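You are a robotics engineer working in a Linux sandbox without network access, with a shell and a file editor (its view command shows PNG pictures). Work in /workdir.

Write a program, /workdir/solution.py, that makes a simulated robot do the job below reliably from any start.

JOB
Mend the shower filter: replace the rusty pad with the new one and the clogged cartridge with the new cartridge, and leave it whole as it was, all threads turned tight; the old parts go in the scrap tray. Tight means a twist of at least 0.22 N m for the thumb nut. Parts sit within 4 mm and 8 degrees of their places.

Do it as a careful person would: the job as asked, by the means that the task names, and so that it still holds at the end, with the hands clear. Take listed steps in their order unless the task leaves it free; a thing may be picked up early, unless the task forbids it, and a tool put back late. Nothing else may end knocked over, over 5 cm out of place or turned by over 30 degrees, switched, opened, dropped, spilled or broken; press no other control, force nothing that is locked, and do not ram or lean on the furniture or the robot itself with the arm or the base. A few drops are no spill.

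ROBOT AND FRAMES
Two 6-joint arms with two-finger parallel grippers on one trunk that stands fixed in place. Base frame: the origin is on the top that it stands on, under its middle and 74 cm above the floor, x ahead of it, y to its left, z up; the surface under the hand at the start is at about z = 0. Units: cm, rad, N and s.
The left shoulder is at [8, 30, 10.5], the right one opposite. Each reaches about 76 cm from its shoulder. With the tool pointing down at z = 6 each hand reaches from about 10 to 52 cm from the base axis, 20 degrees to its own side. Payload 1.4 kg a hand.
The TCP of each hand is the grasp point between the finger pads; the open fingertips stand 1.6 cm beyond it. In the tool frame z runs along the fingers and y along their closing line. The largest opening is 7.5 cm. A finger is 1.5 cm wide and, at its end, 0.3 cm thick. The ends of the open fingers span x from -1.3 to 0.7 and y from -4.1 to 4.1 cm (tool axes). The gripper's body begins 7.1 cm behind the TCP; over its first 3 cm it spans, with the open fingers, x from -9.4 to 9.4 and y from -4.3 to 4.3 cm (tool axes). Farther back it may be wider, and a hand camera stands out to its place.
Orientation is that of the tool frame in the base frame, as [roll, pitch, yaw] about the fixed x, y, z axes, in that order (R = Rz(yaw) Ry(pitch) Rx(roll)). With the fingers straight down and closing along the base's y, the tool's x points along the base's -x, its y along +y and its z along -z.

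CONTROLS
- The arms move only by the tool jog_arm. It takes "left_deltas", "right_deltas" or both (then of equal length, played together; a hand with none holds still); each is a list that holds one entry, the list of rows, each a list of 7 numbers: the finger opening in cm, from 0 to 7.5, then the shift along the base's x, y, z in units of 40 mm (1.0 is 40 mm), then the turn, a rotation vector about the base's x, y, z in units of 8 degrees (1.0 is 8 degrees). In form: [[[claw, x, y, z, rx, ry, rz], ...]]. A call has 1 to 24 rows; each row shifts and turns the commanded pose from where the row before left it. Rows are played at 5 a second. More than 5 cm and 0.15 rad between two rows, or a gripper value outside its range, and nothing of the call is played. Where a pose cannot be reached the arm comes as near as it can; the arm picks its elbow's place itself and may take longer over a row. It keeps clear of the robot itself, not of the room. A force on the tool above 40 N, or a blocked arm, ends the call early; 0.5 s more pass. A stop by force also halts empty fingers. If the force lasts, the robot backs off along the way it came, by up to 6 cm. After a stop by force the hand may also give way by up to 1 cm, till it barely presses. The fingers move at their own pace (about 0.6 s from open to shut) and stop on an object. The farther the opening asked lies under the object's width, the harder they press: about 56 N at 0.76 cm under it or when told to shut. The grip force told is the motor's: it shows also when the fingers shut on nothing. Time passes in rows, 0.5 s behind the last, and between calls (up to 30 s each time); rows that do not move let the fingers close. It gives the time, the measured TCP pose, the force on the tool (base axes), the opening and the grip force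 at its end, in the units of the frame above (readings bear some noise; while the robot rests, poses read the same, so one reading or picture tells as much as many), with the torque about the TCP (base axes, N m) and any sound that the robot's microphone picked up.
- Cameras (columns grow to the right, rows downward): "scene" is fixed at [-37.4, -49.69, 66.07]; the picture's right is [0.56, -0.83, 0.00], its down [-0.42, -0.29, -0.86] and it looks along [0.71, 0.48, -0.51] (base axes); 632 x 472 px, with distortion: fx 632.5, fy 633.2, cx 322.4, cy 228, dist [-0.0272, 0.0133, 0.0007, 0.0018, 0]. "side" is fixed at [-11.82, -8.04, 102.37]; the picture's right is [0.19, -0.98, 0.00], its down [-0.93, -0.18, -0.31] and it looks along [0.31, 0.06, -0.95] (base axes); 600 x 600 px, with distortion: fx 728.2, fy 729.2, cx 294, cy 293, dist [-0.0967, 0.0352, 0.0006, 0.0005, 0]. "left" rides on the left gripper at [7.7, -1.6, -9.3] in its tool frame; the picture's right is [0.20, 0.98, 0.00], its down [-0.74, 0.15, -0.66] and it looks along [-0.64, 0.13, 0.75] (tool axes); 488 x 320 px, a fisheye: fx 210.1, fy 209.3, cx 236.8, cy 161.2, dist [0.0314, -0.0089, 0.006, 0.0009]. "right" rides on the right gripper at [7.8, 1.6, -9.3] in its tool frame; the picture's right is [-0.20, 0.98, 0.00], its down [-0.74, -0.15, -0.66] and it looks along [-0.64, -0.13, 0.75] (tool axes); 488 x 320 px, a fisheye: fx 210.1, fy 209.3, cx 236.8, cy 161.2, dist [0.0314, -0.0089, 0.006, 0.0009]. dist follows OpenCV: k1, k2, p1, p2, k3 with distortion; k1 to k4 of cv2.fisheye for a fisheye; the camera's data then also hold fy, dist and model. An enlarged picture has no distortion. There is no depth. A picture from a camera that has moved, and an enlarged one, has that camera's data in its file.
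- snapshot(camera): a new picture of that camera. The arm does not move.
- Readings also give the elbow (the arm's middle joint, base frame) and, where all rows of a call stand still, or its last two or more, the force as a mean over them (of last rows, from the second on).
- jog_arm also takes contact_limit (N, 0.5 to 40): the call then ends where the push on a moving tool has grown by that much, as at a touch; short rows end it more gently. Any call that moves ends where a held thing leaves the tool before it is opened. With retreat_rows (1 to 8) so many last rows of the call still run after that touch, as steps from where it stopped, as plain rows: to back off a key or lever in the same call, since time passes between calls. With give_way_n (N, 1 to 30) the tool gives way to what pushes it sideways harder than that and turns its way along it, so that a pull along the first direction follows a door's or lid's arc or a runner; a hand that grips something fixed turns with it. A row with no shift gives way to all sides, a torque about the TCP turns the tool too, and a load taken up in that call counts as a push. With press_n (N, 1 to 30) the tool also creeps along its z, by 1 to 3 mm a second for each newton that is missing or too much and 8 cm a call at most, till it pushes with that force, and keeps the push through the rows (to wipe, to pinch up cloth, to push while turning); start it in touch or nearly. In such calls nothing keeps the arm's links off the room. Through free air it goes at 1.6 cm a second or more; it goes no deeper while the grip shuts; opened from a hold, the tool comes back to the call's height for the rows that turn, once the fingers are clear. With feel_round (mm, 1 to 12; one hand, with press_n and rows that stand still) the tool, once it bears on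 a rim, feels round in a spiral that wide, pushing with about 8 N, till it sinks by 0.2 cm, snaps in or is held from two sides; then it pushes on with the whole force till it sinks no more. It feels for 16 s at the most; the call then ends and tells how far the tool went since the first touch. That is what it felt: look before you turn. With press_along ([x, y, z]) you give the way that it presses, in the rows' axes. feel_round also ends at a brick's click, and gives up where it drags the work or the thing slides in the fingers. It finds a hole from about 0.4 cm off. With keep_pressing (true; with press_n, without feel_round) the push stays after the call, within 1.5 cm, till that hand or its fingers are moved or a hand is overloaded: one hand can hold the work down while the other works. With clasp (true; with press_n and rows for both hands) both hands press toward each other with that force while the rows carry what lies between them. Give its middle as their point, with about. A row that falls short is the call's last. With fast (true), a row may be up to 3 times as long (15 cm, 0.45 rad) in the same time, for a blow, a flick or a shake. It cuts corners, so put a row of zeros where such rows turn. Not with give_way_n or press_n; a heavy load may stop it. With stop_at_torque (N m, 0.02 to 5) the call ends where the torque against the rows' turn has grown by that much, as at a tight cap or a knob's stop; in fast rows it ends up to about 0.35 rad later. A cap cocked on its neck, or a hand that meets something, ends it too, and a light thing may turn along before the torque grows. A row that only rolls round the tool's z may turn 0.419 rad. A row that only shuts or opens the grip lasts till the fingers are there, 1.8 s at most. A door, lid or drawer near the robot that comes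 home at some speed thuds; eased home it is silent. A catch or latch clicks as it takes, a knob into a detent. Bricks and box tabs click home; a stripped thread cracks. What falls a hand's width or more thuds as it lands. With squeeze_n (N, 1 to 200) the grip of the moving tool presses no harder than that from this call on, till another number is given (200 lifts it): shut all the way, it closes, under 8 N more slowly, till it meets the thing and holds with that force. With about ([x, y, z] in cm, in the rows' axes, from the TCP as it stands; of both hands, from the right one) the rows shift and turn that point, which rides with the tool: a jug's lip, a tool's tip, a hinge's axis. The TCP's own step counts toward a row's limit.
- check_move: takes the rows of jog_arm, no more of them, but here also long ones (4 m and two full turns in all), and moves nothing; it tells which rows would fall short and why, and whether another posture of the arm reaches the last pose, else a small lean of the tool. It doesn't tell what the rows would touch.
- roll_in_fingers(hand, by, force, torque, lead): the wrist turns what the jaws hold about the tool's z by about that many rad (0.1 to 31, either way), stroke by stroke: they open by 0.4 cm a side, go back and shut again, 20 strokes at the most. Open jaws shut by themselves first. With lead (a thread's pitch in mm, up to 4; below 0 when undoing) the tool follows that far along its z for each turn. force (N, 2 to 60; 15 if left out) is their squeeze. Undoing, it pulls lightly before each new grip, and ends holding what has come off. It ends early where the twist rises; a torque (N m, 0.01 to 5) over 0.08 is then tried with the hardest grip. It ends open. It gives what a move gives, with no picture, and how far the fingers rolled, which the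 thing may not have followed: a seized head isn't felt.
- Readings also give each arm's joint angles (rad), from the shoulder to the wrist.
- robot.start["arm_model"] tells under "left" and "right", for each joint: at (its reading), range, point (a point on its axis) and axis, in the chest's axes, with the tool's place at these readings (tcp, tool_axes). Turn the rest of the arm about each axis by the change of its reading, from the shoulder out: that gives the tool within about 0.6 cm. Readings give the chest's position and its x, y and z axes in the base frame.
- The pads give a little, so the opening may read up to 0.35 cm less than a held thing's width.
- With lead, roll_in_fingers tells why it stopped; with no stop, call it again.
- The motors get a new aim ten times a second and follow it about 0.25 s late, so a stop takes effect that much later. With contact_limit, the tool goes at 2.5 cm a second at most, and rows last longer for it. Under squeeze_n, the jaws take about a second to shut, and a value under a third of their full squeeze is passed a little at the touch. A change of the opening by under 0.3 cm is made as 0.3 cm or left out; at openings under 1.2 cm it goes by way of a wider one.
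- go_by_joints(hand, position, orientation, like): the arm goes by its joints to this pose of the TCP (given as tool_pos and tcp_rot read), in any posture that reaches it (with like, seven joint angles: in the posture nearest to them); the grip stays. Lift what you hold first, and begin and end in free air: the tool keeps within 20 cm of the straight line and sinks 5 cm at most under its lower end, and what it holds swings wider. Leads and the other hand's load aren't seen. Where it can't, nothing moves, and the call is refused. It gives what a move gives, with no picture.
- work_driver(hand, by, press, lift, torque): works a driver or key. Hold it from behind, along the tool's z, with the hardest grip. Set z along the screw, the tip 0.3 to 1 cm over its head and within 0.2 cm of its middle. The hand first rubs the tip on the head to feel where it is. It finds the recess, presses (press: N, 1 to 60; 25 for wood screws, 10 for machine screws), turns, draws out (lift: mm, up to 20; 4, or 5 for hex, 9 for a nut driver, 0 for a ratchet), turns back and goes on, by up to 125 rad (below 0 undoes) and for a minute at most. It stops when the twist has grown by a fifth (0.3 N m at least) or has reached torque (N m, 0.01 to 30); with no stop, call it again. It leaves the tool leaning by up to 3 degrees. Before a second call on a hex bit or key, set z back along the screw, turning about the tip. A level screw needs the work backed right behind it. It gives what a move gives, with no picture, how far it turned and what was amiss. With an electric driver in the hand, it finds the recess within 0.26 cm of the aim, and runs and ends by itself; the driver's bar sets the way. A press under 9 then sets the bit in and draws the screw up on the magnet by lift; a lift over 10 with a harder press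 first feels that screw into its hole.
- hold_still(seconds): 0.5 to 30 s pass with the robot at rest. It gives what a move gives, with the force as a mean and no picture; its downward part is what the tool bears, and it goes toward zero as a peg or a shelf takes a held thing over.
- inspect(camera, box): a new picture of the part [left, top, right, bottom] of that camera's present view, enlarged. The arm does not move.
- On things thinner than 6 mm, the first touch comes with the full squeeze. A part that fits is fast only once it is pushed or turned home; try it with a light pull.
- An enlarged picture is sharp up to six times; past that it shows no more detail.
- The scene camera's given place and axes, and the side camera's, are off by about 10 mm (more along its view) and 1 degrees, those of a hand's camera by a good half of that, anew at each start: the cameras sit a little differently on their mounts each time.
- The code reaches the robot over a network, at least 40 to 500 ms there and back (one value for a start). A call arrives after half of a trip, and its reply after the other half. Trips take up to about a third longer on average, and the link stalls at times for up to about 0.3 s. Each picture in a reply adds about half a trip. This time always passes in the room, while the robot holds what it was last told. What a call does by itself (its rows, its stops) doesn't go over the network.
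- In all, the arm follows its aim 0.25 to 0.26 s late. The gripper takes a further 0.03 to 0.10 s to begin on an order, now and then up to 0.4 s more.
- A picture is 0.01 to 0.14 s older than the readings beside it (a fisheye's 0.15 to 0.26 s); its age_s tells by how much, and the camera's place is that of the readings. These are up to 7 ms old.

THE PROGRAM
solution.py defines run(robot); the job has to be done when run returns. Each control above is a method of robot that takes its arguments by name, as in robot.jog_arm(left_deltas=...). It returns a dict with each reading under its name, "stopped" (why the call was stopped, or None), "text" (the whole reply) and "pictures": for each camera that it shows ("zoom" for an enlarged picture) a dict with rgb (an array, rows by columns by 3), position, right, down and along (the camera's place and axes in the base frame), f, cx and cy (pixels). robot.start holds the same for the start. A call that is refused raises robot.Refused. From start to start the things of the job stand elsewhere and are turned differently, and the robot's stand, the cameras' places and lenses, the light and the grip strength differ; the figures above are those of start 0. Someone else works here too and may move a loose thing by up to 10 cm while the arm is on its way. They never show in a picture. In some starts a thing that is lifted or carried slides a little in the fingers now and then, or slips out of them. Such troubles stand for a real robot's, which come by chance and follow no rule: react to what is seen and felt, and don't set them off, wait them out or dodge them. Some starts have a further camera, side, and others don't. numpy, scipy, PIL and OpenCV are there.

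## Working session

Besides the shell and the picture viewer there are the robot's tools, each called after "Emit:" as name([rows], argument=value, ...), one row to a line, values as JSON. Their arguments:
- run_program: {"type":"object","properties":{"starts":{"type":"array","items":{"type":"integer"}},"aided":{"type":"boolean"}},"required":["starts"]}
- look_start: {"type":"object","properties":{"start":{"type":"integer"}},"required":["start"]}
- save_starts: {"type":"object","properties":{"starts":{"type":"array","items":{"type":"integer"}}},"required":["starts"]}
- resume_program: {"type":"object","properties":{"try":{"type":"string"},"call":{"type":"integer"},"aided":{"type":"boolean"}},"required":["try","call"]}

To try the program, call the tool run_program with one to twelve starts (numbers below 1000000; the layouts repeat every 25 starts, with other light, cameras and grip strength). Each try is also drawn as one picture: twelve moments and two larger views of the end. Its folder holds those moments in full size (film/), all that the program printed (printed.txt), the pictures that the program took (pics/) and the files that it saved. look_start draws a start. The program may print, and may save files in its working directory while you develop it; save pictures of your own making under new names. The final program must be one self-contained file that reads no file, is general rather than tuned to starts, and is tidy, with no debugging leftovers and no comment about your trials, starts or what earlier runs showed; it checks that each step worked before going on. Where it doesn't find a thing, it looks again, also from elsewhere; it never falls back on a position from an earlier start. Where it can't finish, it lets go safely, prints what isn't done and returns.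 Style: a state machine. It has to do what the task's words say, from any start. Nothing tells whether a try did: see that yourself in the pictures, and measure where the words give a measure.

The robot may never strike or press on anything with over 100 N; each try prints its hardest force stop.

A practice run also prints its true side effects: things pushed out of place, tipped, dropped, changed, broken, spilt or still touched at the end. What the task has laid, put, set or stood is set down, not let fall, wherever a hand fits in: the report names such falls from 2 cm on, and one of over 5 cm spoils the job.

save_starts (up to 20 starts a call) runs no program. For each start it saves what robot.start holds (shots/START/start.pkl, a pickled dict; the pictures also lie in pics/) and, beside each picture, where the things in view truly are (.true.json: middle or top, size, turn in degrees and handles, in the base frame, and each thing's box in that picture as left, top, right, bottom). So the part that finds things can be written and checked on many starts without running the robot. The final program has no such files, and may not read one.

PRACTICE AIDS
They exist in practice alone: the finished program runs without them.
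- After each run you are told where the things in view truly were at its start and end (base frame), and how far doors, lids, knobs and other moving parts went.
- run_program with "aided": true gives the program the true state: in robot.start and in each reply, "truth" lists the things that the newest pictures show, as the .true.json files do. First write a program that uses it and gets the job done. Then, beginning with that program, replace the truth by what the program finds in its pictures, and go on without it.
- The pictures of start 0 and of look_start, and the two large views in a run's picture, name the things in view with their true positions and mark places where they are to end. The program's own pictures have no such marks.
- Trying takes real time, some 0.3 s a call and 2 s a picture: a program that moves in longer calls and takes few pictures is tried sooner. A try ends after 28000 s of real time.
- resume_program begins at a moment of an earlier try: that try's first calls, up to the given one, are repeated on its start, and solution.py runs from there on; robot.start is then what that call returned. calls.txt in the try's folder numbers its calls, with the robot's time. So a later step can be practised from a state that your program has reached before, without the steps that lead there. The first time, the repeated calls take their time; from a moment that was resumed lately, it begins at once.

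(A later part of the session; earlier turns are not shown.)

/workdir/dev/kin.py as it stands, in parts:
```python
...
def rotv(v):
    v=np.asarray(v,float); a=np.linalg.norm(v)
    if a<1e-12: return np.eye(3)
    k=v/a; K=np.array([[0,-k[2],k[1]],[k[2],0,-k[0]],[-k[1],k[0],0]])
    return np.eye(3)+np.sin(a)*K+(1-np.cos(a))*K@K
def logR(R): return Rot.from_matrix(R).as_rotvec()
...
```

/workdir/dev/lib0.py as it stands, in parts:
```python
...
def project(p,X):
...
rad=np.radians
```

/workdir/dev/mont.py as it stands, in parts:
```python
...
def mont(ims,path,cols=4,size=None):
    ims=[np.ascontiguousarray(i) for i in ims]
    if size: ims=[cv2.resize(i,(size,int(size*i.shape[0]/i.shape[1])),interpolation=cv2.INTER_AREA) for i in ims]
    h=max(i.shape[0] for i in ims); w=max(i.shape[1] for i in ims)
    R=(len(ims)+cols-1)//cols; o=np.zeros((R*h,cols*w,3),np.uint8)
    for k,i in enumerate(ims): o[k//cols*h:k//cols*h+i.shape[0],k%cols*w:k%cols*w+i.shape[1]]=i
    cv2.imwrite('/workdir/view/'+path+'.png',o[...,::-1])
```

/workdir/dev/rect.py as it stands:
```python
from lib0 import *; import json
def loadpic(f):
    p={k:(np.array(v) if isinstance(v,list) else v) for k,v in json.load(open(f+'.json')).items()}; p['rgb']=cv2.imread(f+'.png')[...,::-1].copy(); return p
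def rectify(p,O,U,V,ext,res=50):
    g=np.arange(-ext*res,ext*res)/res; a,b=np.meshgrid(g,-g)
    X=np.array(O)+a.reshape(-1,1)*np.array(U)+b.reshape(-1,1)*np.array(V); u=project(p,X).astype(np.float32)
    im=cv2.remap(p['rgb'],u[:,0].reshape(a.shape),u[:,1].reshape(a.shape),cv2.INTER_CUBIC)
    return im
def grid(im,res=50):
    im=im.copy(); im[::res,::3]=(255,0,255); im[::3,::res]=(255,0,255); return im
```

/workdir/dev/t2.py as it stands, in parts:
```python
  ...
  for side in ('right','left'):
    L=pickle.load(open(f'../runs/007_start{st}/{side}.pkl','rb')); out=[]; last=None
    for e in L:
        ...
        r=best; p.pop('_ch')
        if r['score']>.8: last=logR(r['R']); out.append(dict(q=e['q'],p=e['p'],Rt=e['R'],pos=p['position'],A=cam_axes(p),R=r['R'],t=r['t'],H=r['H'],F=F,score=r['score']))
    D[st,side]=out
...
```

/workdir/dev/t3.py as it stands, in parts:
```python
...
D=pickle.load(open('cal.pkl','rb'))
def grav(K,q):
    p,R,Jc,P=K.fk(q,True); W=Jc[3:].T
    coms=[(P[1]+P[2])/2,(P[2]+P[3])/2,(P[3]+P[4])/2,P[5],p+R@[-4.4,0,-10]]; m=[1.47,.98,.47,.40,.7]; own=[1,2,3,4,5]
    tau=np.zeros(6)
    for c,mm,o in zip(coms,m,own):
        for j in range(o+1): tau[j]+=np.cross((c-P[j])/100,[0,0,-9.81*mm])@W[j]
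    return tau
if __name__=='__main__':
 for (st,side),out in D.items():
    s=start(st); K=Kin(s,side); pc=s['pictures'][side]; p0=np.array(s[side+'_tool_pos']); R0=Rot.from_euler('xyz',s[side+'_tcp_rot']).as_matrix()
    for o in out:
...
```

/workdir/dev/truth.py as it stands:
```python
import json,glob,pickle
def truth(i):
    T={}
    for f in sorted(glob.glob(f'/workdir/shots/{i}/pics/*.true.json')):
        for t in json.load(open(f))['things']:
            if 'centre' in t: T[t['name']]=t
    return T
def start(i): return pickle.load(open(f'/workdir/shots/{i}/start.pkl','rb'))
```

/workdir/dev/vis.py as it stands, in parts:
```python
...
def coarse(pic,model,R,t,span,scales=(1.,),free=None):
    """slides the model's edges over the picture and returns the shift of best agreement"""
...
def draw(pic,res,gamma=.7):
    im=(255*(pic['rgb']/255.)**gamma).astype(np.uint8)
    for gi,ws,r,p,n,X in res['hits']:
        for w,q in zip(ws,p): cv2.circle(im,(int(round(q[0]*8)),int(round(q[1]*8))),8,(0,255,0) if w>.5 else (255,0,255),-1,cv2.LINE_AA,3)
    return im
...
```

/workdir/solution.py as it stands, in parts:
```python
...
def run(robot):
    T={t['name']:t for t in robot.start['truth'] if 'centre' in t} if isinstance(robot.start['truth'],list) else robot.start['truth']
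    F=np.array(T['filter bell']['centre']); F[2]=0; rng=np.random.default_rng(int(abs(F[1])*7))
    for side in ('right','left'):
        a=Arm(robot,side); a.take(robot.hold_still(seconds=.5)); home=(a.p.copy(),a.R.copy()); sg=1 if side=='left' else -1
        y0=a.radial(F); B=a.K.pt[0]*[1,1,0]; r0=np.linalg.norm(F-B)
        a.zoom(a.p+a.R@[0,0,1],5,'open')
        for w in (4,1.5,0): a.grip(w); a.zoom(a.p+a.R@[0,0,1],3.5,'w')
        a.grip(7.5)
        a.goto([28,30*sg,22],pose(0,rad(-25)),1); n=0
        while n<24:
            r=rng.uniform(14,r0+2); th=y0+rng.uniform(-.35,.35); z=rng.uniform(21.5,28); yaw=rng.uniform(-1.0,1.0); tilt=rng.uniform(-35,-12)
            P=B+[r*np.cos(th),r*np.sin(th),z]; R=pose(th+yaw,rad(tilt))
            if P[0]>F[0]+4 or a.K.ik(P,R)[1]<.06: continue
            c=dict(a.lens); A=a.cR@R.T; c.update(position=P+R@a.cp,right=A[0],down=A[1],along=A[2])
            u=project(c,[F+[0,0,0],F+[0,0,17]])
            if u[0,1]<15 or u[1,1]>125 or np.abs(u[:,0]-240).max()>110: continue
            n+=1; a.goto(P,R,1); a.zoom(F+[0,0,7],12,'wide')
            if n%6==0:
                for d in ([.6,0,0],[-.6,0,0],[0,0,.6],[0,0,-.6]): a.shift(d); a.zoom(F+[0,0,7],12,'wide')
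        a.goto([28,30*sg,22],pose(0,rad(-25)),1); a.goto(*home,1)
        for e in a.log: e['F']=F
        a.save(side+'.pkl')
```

View /workdir/view/a.png

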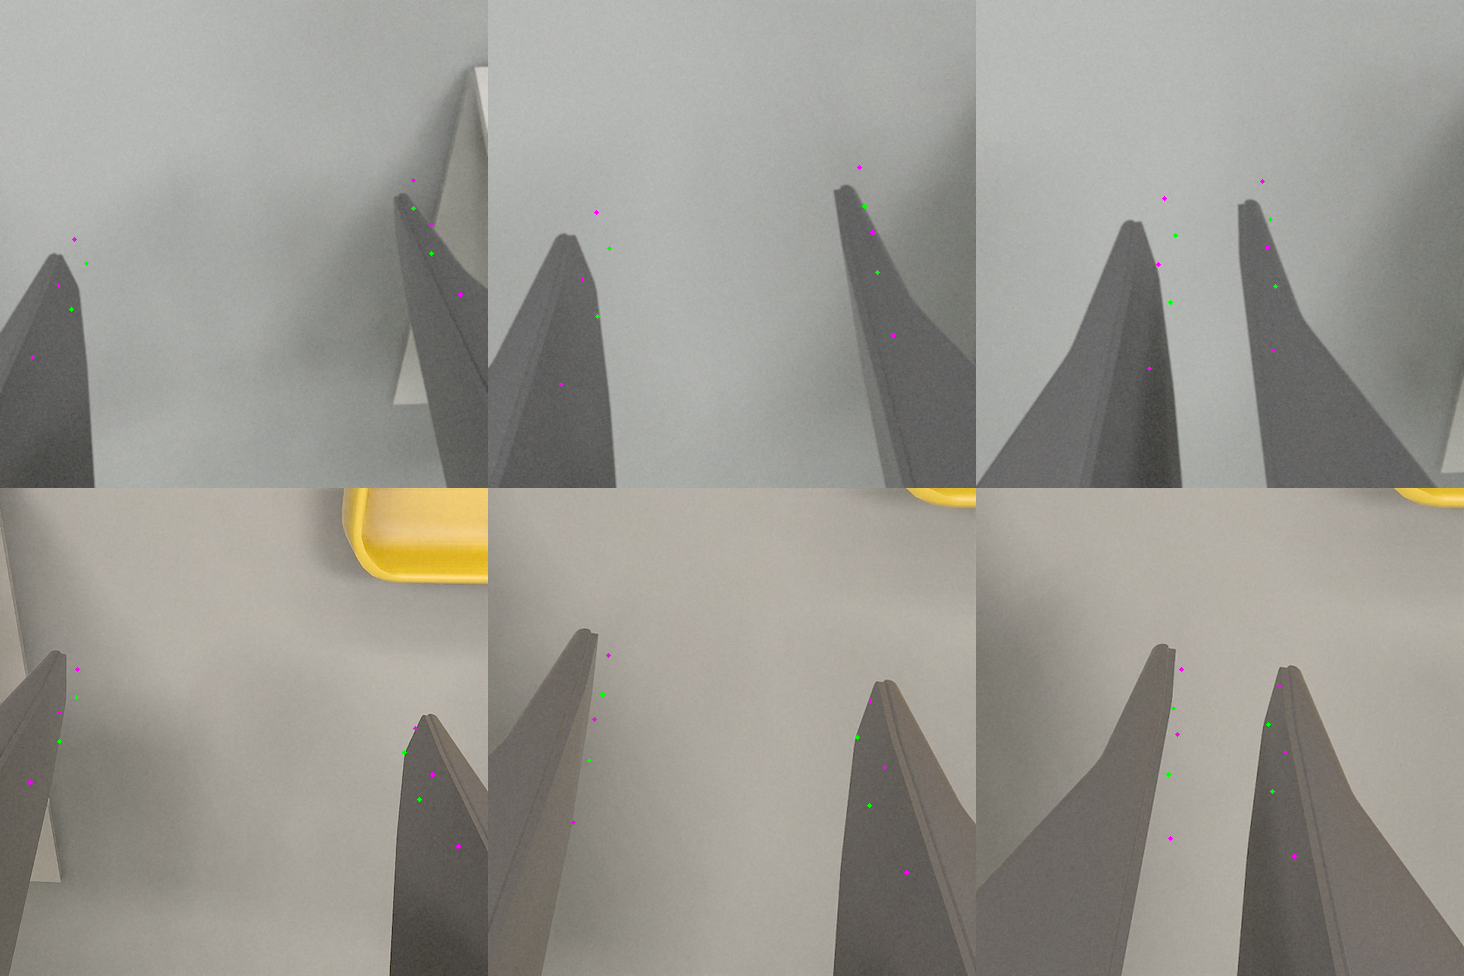

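```bash
cd /workdir/dev; python -c "
from rect import *; from mont import *
g=lambda im:(255*(im/255.)**0.55).astype(np.uint8)
p=loadpic('../runs/004_start0/pics/063_zoom'); R=Rot.from_euler('xyz',[-3.135, -0.01, 2.173]).as_matrix(); P=np.array([27.37, 10.52, 14.42])
q=loadpic('../runs/004_start0/pics/052_zoom'); R2=Rot.from_euler('xyz',[-3.14, -0.016, -2.552]).as_matrix(); P2=np.array([27.37, 10.17, 14.24])
mont([grid(g(rectify(p,P+R@[0,0,-6],-R[:,0],-R[:,2],11,36)),36),grid(g(rectify(q,P2+R2@[0.7,0,-6],-R2[:,1],-R2[:,2],11,36)),36)],'a',2)
"
```

```text
(no output)
```

View /workdir/view/a.png

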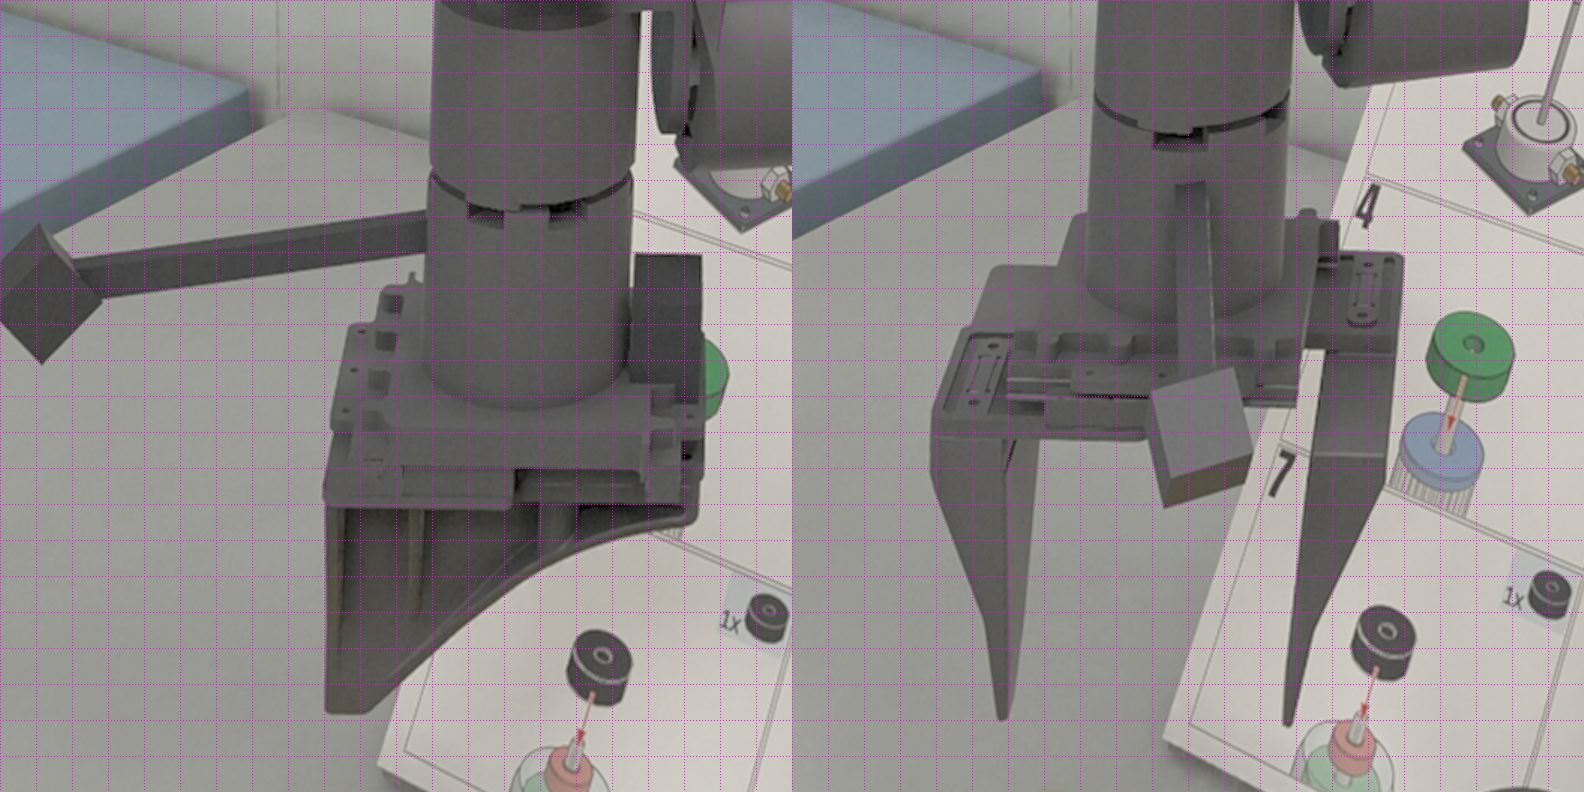

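```bash
cd /workdir/dev; cat > t5.py <<'E'
from rect import *; from mont import *; from vis import *; from truth import *
from scipy.optimize import least_squares
np.set_printoptions(precision=3,suppress=True,linewidth=200)
P0=np.array([0.6,1.6,0.0,-0.6,1.6,-4.0,0.1,0.3,0.8,-1.1,1.9,1.6])
def segs(P):
    xf,zt,d0,xb,zb,xc,dc,d1,d2,z2,d3,z1=P
    A=[xf,d0,zt];B=[xb,d0,zb];C=[xc,dc,-1.5];D=[xf,d1,z1];E=[xf,d2,z2];G=[xf,d3,-4.5]
    return [(A,B,5,(0,-1,.3)),(B,C,14,(0,-1,0)),(D,E,12,(0,1,0)),(E,G,12,(0,1,0)),([xf,d0+.03,z1],[xf,d1-.03,z1],4,(.3,0,1))]
def edges(P,w):
    out=[]
    for s in (-1,1):
        for a,b,n,N in segs(P):
            a,b,N=[np.array(v,float)*[1,s,1] for v in (a,b,N)]; u=np.linspace(.12,.88,n)[:,None]
            out.append((a+u*(b-a)+[0,s*w/2,0],np.tile((b-a)/np.linalg.norm(b-a),(n,1)),np.tile(N,(n,1))))
    return [np.vstack(x) for x in zip(*out)]
obs=[]
for st in (0,16,9):
  for side in ('right','left'):
    L=pickle.load(open(f'../runs/007_start{st}/{side}.pkl','rb')); obs.append((L[0]['pic'],L[0]['p'],L[0]['R'],L[0]['w']))
for st in range(40):
  s=start(st)
  for side in ('right','left'): obs.append((s['pictures'][side],np.array(s[side+'_tool_pos']),Rot.from_euler('xyz',s[side+'_tcp_rot']).as_matrix(),s[side+'_width']))
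P=P0.copy(); poses={}
info=np.diag([1/.012**2]*3+[1/1.**2]*3)
for it in range(5):
    data=[]; ims=[]
    for k,(pic,p,R,w) in enumerate(obs):
        m=lambda eye:[(edges(P,w),'dark',1.)]; z='model' not in pic
        s,t=coarse(pic,m,R,p,60 if z else 24,(.92,.96,1,1.04,1.08))
        r=fit([pic],m,R,t,info,reaches=(8,4,3) if z else (4,2,2))
        gi,ws,rr,u,n,X=r['hits'][0]
        if r['score']>.7 and len(ws)==94: data.append((pic,w,r,ws,u+n*rr[:,None],n,R,p,z))
        if k in (2,5,8): ims.append(draw(pic,r))
    def res(x):
        out=[]
        for pic,w,r,ws,u,n,R,p,z in data:
            X=edges(x,w)[0]@r['R'].T; W=X+r['t']; pp=project(pic,W); e=((pp-u)*n).sum(1)*np.sqrt(ws)
            Jt=np.stack([((project(pic,W+1e-3*k)-pp)*n).sum(1)*1e3 for k in np.eye(3)],1); Jc=np.c_[np.cross(X,Jt),Jt]*np.sqrt(ws)[:,None]
            pr=np.r_[logR(r['R']@R.T)/.01,(r['t']-p)/.45]*.5; Jp=np.diag([100]*3+[1/.45]*3)*.5
            A=np.vstack([Jc,Jp]); b=np.r_[e,pr]; out.append(b-A@np.linalg.lstsq(A,b,rcond=None)[0])
        return np.r_[np.concatenate(out),(x-P0)/.3]
    r=least_squares(res,P); P=r.x
    T=np.array([d[6].T@(d[2]['t']-d[7]) for d in data]); W=np.array([np.degrees(d[6].T@logR(d[2]['R']@d[6].T)) for d in data])
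    print(len(data),P,r.cost,'t',T.mean(0),T.std(0),'w',W.mean(0),W.std(0))
for d in data[:6]:
    R,p,r,pic=d[6],d[7],d[2],d[0]; print(r['R'].T@(pic['position']-r['t'])-R.T@(pic['position']-p), np.degrees(R.T@logR(r['R']@R.T)),r['score'])
mont(ims,'a',3)
E
python t5.py
```

```text
79 [ 0.495  1.631  0.064 -0.768  1.596 -3.414  0.159  0.35   0.817 -1.012  2.214  1.6  ] 159.06420459650917 t [ 0.08  -0.059 -0.291] [0.466 0.357 0.51 ] w [ 0.01  -0.627 -0.002] [0.159 0.093 0.175]
80 [ 0.515  1.634  0.059 -0.767  1.594 -3.398  0.134  0.332  0.817 -1.128  2.219  1.574] 129.08973424303022 t [ 0.022 -0.054 -0.017] [0.472 0.367 0.536] w [ 0.057 -0.093 -0.005] [0.246 0.169 0.182]
80 [ 0.514  1.633  0.06  -0.77   1.596 -3.394  0.133  0.332  0.816 -1.124  2.22   1.573] 129.5512904826935 t [ 0.038 -0.054 -0.051] [0.471 0.365 0.534] w [ 0.057 -0.032 -0.003] [0.248 0.173 0.179]
80 [ 0.514  1.632  0.059 -0.769  1.596 -3.395  0.134  0.333  0.816 -1.124  2.22   1.572] 129.65673872958575 t [ 0.039 -0.054 -0.051] [0.471 0.365 0.534] w [ 0.057 -0.026 -0.003] [0.249 0.173 0.179]
80 [ 0.514  1.633  0.059 -0.769  1.596 -3.394  0.133  0.332  0.816 -1.125  2.22   1.572] 129.41490139618625 t [ 0.039 -0.054 -0.05 ] [0.471 0.365 0.534] w [ 0.057 -0.023 -0.003] [0.248 0.173 0.179]
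[-0.163 -0.394 -0.069] [-0.17  -0.086  0.134] 0.9893617021276596
[0.369 0.024 0.03 ] [ 0.185  0.219 -0.067] 1.0
[ 0.528  0.17  -0.225] [ 0.133 -0.038  0.009] 0.9361702127659575
[ 0.857 -0.619 -0.317] [ 0.012  0.1   -0.003] 0.9787234042553191
[-0.472  0.137  0.873] [-0.003 -0.135 -0.008] 1.0
[ 0.352  0.299 -0.252] [-0.027 -0.109  0.18 ] 1.0
```

View /workdir/view/a.png

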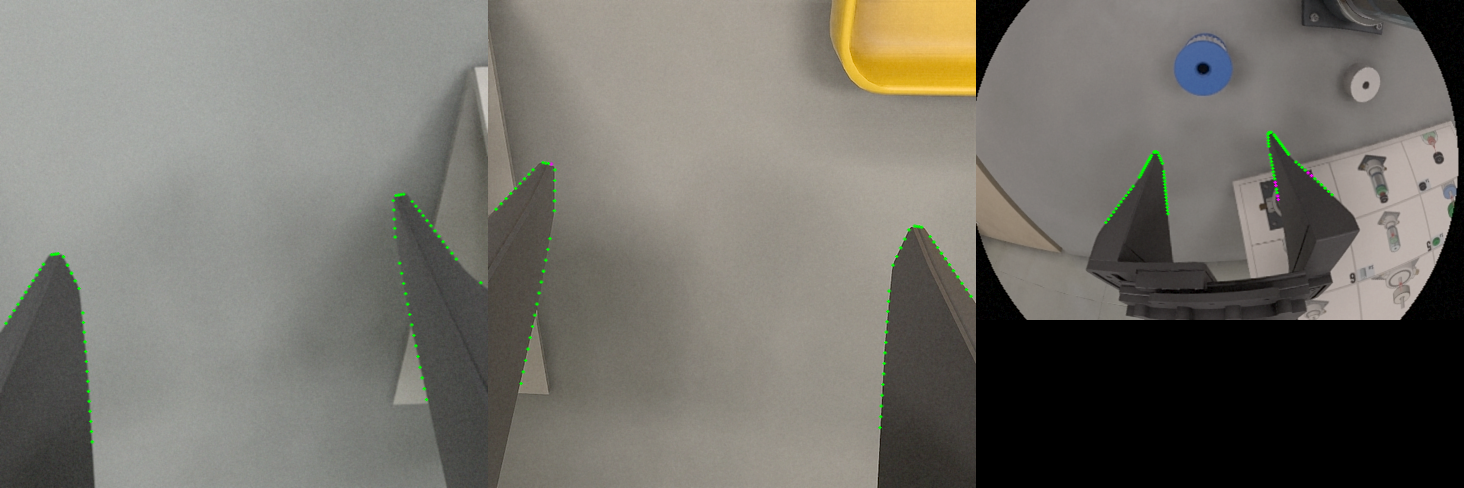

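```bash
cd /workdir/dev; cat > t6.py <<'E'
from t3 import *
import sys
MOUNT={(0,'right'):[-0.163,-0.394,-0.069],(0,'left'):[0.369,0.024,0.03],(16,'right'):[0.528,0.17,-0.225],(16,'left'):[0.857,-0.619,-0.317],(9,'right'):[-0.472,0.137,0.873],(9,'left'):[0.352,0.299,-0.252]}
def build(key):
    st,side=key; out=D[key]; s=start(st); K=Kin(s,side); rows=[]
    for i,o in enumerate(out):
        q,_=K.ik(o['p'],o['Rt'],o['q'].copy()); o['q2']=q
        o['cp']=o['Rt'].T@(o['pos']-o['p']); o['cR']=o['A']@o['Rt']; o['tau']=grav(K,q)
        dq=q-out[i-1]['q2'] if i else 0*q
        o['b']=np.clip((out[i-1]['b'] if i else 0)+dq/0.004,-1,1)
    return K,out
def basis(o,names):
    q=o['q2']; B=dict(c=np.ones(6),tau=o['tau'],s1=np.sin(q),c1=np.cos(q),s2=np.sin(2*q),c2=np.cos(2*q),b=o['b'],s3=np.sin(3*q),c3=np.cos(3*q))
    return np.array([B[n] for n in names])
SG=dict(c=.05,tau=.004,s1=.02,c1=.02,s2=.01,c2=.01,b=.004,s3=.005,c3=.005)
def solve(key,names,base=0.001):
    K,out=build(key); nb=len(names); sig=np.r_[[.1]*3,[.006]*3,[base]*3,[base/100]*3,np.repeat([SG[n] for n in names],6)]; x0=np.zeros(len(sig)); x0[:3]=MOUNT[key]
    def one(o,x):
        p,R=K.fk(o['q2']+(x[12:].reshape(nb,6)*basis(o,names)).sum(0)); Rb=rotv(x[9:12]); p=K.pt[0]+Rb@(p-K.pt[0])+x[6:9]; R=Rb@R
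        cp=p+R@(o['cp']+x[:3]); A=o['cR']@rotv(x[3:6]).T@R.T; Rm=o['A'].T@A; tm=o['pos']+Rm@(o['F']-cp)
        return np.r_[logR(Rm@o['R'].T),tm-o['t']],np.r_[np.degrees(logR(Rm@o['R'].T)),10*o['A']@(Rm@[0,0,16]+tm-o['R']@[0,0,16]-o['t'])]
    Ws=[np.linalg.cholesky(np.linalg.inv(np.linalg.inv(o['H'])+np.diag([.0005**2]*3+[.01**2]*3))).T for o in out]; x=x0.copy()
    for it in range(4):
        H=np.diag(sig**-2.); g=H@(x-x0); c=0
        for o,W in zip(out,Ws):
            e=W@one(o,x)[0]; Jm=np.array([(W@one(o,x+np.eye(len(x))[k]*sig[k]*1e-3)[0]-e)/(sig[k]*1e-3) for k in range(len(x))]).T
            w=1 if it<2 else 1/(1+e@e/20); H+=w*Jm.T@Jm; g+=w*Jm.T@e
        x-=np.linalg.solve(H,g)
    E=np.array([one(o,x)[1] for o in out]); return x,np.median(np.abs(E),0)*1.48,np.median([np.sum((W@one(o,x)[0])**2) for o,W in zip(out,Ws)])
for names,base in [(['c','b'],.001),(['c','b'],.5),(['c','b','tau'],.5),(['c','b','tau','s1','c1'],.5),(['c','b','tau','s1','c1'],.001),(['c','b','tau','s1','c1','s2','c2'],.001)]:
    print(names,base)
    for key in [(0,'right'),(9,'left'),(16,'right')]:
        x,e,c=solve(key,names,base); print('  ',e,'%.1f'%c,'base',x[6:9],'backl',np.degrees(x[18:24]), np.degrees(x[24:30]) if len(names)==3 else '')
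E
time python t6.py
```

```text
['c', 'b'] 0.001
   [0.57 0.34 2.58 1.54 1.36 3.31] 90.1 base [ 0. -0.  0.] backl [-0.21  0.14 -0.02  0.03 -0.13 -0.1 ] 
   [0.94 0.36 1.43 2.41 1.65 5.42] 61.1 base [ 0. -0. -0.] backl [-0.22 -0.09  0.01 -0.08 -0.06  0.01] 
   [0.26 0.24 0.1  0.78 1.06 2.29] 16.0 base [-0. -0. -0.] backl [-0.12  0.07 -0.01 -0.01 -0.07 -0.05] 
['c', 'b'] 0.5
   [0.11 0.13 0.09 0.37 0.34 0.58] 8.8 base [ 1.82 -0.6  -0.1 ] backl [-0.18  0.02 -0.02 -0.01 -0.08 -0.04] 
   [0.11 0.13 0.09 0.34 0.26 0.74] 2.4 base [ 1.53 -0.08 -0.27] backl [-0.16  0.   -0.   -0.01 -0.04  0.02] 
   [0.15 0.1  0.06 0.32 0.31 0.69] 3.3 base [-0.73 -0.29 -0.06] backl [-0.13  0.01 -0.01 -0.01 -0.07 -0.03] 
['c', 'b', 'tau'] 0.5
   [0.1  0.12 0.09 0.33 0.21 0.55] 8.4 base [ 1.85 -0.57 -0.4 ] backl [-0.18  0.03 -0.01  0.   -0.08 -0.04] [ 0.    0.01  0.25 -0.06  0.25 -0.  ]
   [0.11 0.13 0.08 0.34 0.25 0.79] 2.3 base [ 1.53 -0.07 -0.27] backl [-0.16  0.01 -0.01 -0.01 -0.04  0.02] [ 0.   -0.01  0.06  0.04 -0.01  0.  ]
   [0.09 0.08 0.08 0.27 0.23 0.53] 2.3 base [-0.71 -0.23 -0.3 ] backl [-0.13 -0.02 -0.01 -0.01 -0.07 -0.02] [ 0.    0.03  0.2  -0.11  0.23  0.  ]
['c', 'b', 'tau', 's1', 'c1'] 0.5
   [0.09 0.06 0.18 0.28 0.27 0.48] 6.4 base [ 1.74 -0.71 -0.18] backl [-0.18  0.05 -0.    0.01 -0.08 -0.04] 
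   [0.1  0.12 0.18 0.26 0.19 0.53] 2.0 base [ 1.46  0.02 -0.24] backl [-0.16  0.   -0.01 -0.01 -0.04  0.  ] 
   [0.05 0.06 0.06 0.21 0.19 0.3 ] 1.8 base [-0.83 -0.34 -0.09] backl [-0.13 -0.02 -0.01 -0.01 -0.06 -0.03] 
['c', 'b', 'tau', 's1', 'c1'] 0.001
   [0.34 0.17 1.63 0.78 0.89 1.3 ] 39.0 base [ 0. -0.  0.] backl [-0.17  0.09 -0.01 -0.01 -0.1  -0.1 ] 
   [0.39 0.13 1.14 0.58 0.58 0.94] 20.1 base [0. 0. 0.] backl [-0.19 -0.04 -0.02 -0.06 -0.11 -0.15] 
   [0.23 0.13 0.47 0.48 0.55 1.18] 8.5 base [-0.  0. -0.] backl [-0.14 -0.02 -0.01 -0.01 -0.07 -0.03] 
['c', 'b', 'tau', 's1', 'c1', 's2', 'c2'] 0.001
   [0.31 0.17 1.52 0.87 0.88 1.39] 38.7 base [ 0. -0.  0.] backl [-0.17  0.1  -0.01 -0.01 -0.1  -0.11] 
   [0.41 0.14 1.04 0.52 0.53 0.94] 19.3 base [0. 0. 0.] backl [-0.19 -0.04 -0.03 -0.06 -0.11 -0.14] 
   [0.23 0.14 0.48 0.48 0.52 1.17] 8.5 base [-0.  0. -0.] backl [-0.14 -0.02 -0.01 -0.01 -0.07 -0.03] 
real	0m28.581s
user	0m28.535s
sys	0m0.100s
```

```bash
cd /workdir/dev; cat > lay.py <<'E'
from truth import *; from mont import *
def px(p,s=4): return (int(200-p[1]*s),int(270-p[0]*s))
def box(im,c,sz,yaw,col):
    a=np.radians(yaw); u=np.array([np.cos(a),np.sin(a)]); v=np.array([-u[1],u[0]])
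    cv2.polylines(im,[np.array([px(np.array(c[:2])+i*u*sz[0]/2+j*v*sz[1]/2) for i,j in ((1,1),(1,-1),(-1,-1),(-1,1))])],True,col,1)
def layout(i):
    T=truth(i); im=np.full((300,400,3),230,np.uint8); im[0]=0; im[:,0]=0
    for n,col in (('leaflet',(0,0,0)),('scrap tray',(200,140,0))): box(im,T[n]['centre'],T[n]['size'],T[n]['yaw'],col)
    box(im,T['filter bell']['centre'],(9,10),0,(60,60,60))
    for n,col in (('filter bell',(0,150,0)),('new pad',(255,0,255)),('new cartridge',(0,0,255))): cv2.circle(im,px(T[n]['centre']),9,col,-1)
    for c in ((6,30),(6,-30),(0,0)): cv2.circle(im,px(c),18,(0,0,0),1)
    cv2.putText(im,str(i),(5,20),0,.6,(0,0,0),2); return im
if __name__=='__main__': mont([layout(i) for i in range(25)],'a',5,320)
E
python lay.py
```

```text
(no output)
```

View /workdir/view/a.png

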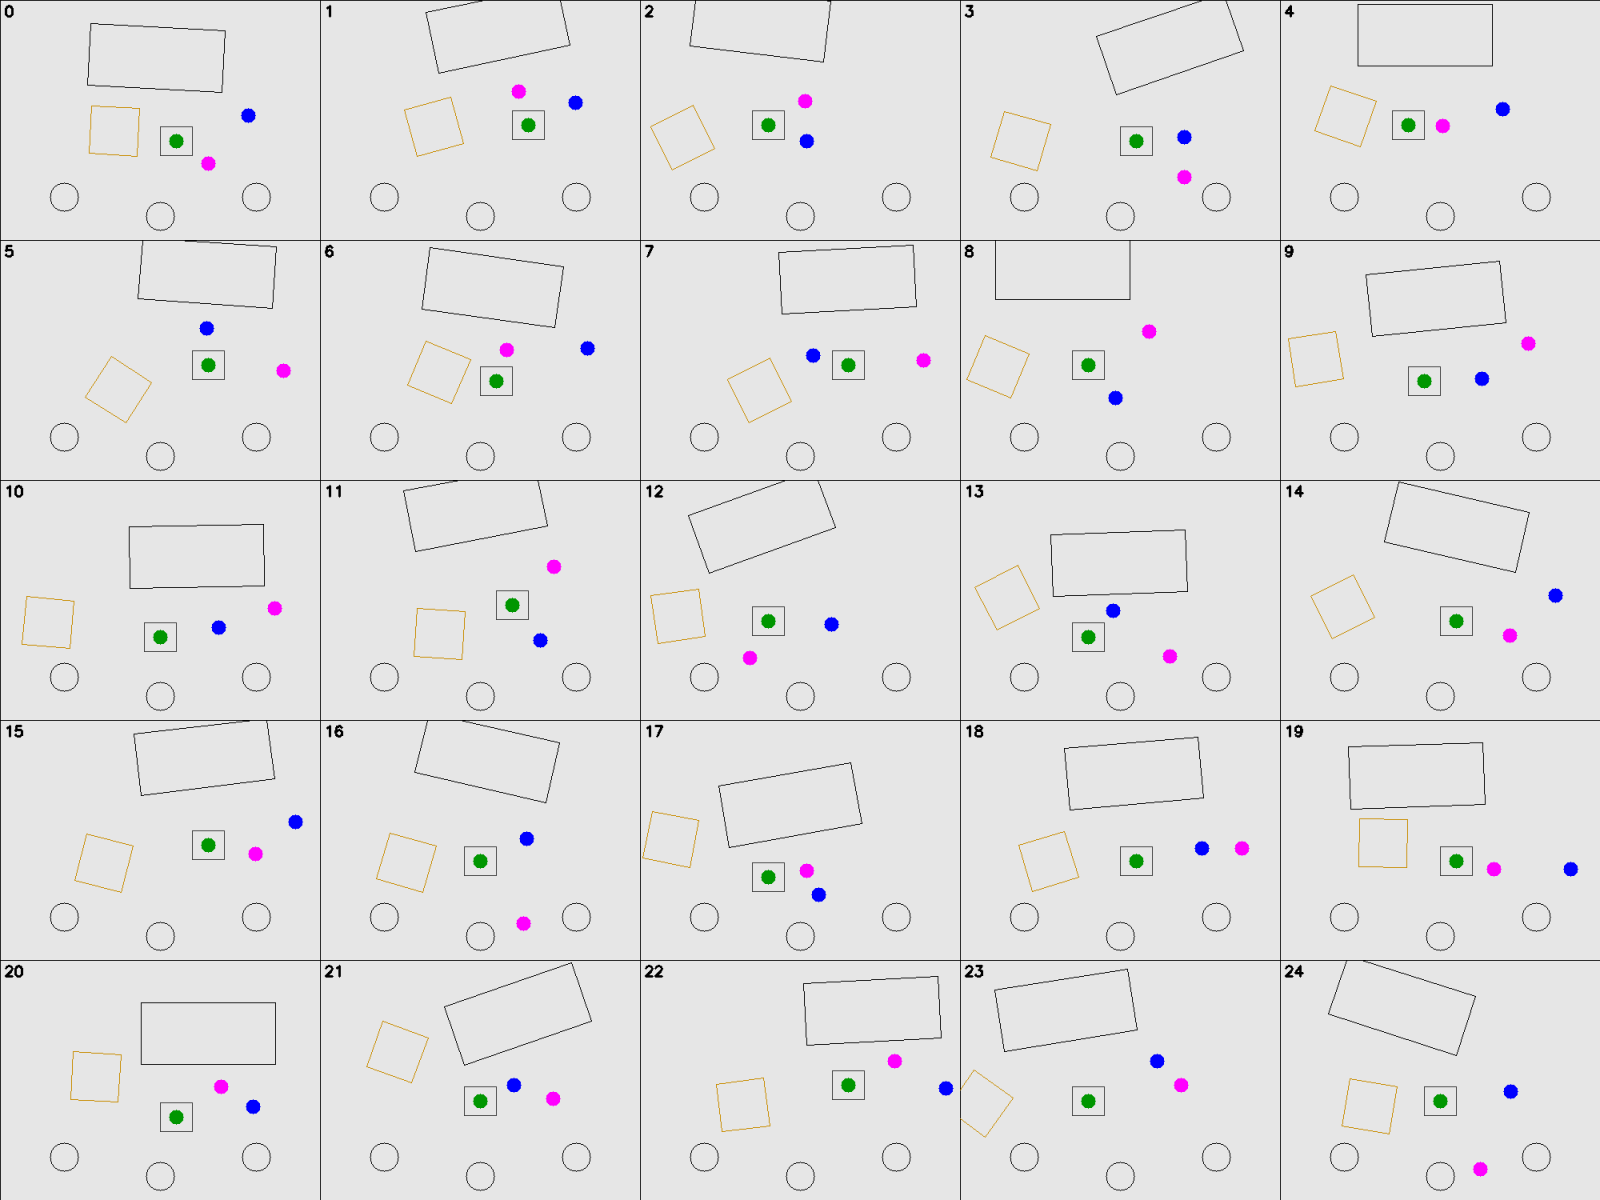

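```bash
cd /workdir/dev; cat > t7.py <<'E'
from rect import *; from mont import *; from vis import *; from truth import *
from scipy.optimize import least_squares
np.set_printoptions(precision=2,suppress=True,linewidth=200)
def leaf(P):
    hw,f,b,h,z0=P; A,B,C,D=[np.array(v,float) for v in ([-hw,f,z0],[hw,f,z0],[hw,b,h],[-hw,b,h])]; u=np.linspace(.05,.95,20)[:,None]; out=[]
    for a,c,N in ((A,B,[0,-.5,-.8]),(B,C,[1,0,0]),(C,D,[0,.5,.8]),(D,A,[-1,0,0])): out.append((a+u*(c-a),np.tile((c-a)/np.linalg.norm(c-a),(20,1)),np.tile(np.array(N,float),(20,1))))
    return [np.vstack(x) for x in zip(*out)]
P=np.array([21,-9.6,3,26.4,.1])
for it in range(3):
  data=[]
  for st in range(40):
    s=start(st); T=truth(st)['leaflet']
    for cam in ('scene','side'):
        pic=s['pictures'][cam]; R=rotv([0,0,rad(T['yaw'])]); t=np.array(T['centre'])*[1,1,0]; m=lambda eye:[(leaf(P),'bright',1.)]
        _,t1=coarse(pic,m,R,t,20); r=fit([pic],m,R,t1,np.diag([1/.02**2]*3+[1/1.**2]*3),reaches=(10,5,3)); gi,ws,rr,u,n,X=r['hits'][0]
        if r['score']>.6 and len(ws)==80: data.append((pic,r,ws,u+n*rr[:,None],n,R,t))
  def res(x):
    out=[]
    for pic,r,ws,u,n,R,p in data:
        X=leaf(x)[0]@r['R'].T; W=X+r['t']; pp=project(pic,W); e=((pp-u)*n).sum(1)*np.sqrt(ws)
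        Jt=np.stack([((project(pic,W+1e-3*k)-pp)*n).sum(1)*1e3 for k in np.eye(3)],1); Jc=np.c_[np.cross(X,Jt),Jt]*np.sqrt(ws)[:,None]
        pr=np.r_[logR(r['R']@R.T)/.012,(r['t']-p)/1.3]; Jp=np.diag([1/.012]*3+[1/1.3]*3)
        A=np.vstack([Jc,Jp]); b=np.r_[e,pr]; out.append(b-A@np.linalg.lstsq(A,b,rcond=None)[0])
    return np.concatenate(out)
  P=least_squares(res,P,loss='soft_l1').x; print(len(data),P)
for st in range(0,40,5):
    s=start(st); T=truth(st)
    for cam in ('scene','side','right'):
        pic=s['pictures'][cam]; g=np.mgrid[0:45:1,-45:45:1].reshape(2,-1).T; u=project(pic,np.c_[g,0*g[:,0]]).astype(int); H,W=pic['rgb'].shape[:2]
        u=u[(u[:,0]>=0)&(u[:,0]<W)&(u[:,1]>=0)&(u[:,1]<H)]; print(st,cam,np.median(pic['rgb'][u[:,1],u[:,0]],0),end=' | ')
    print()
E
python t7.py
```

```text
46 [21.02 -8.88  4.63 26.55  1.21]
51 [21.02 -8.85  5.19 26.52  1.54]
55 [20.99 -9.04  5.48 26.65  1.63]
0 scene [99. 98. 90.] | 0 side [98. 98. 90.] | 0 right [107. 109. 103.] | 
5 scene [ 98. 101.  96.] | 5 side [102. 103.  96.] | 5 right [113. 118. 114.] | 
10 scene [106. 109. 103.] | 10 side [94. 96. 89.] | 10 right [116. 109.  99.] | 
15 scene [ 95. 101.  99.] | 15 side [ 93. 106. 108.] | 15 right [106. 104.  97.] | 
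20 scene [109. 110. 101.] | 20 side [116. 115. 106.] | 20 right [ 96. 102.  96.] | 
25 scene [93. 98. 95.] | 25 side [91. 97. 96.] | 25 right [93. 96. 96.] | 
30 scene [108. 115. 118.] | 30 side [ 97. 100. 100.] | 30 right [111. 122. 128.] | 
35 scene [92. 89. 84.] | 35 side [89. 91. 87.] | 35 right [83. 86. 83.] | 
```

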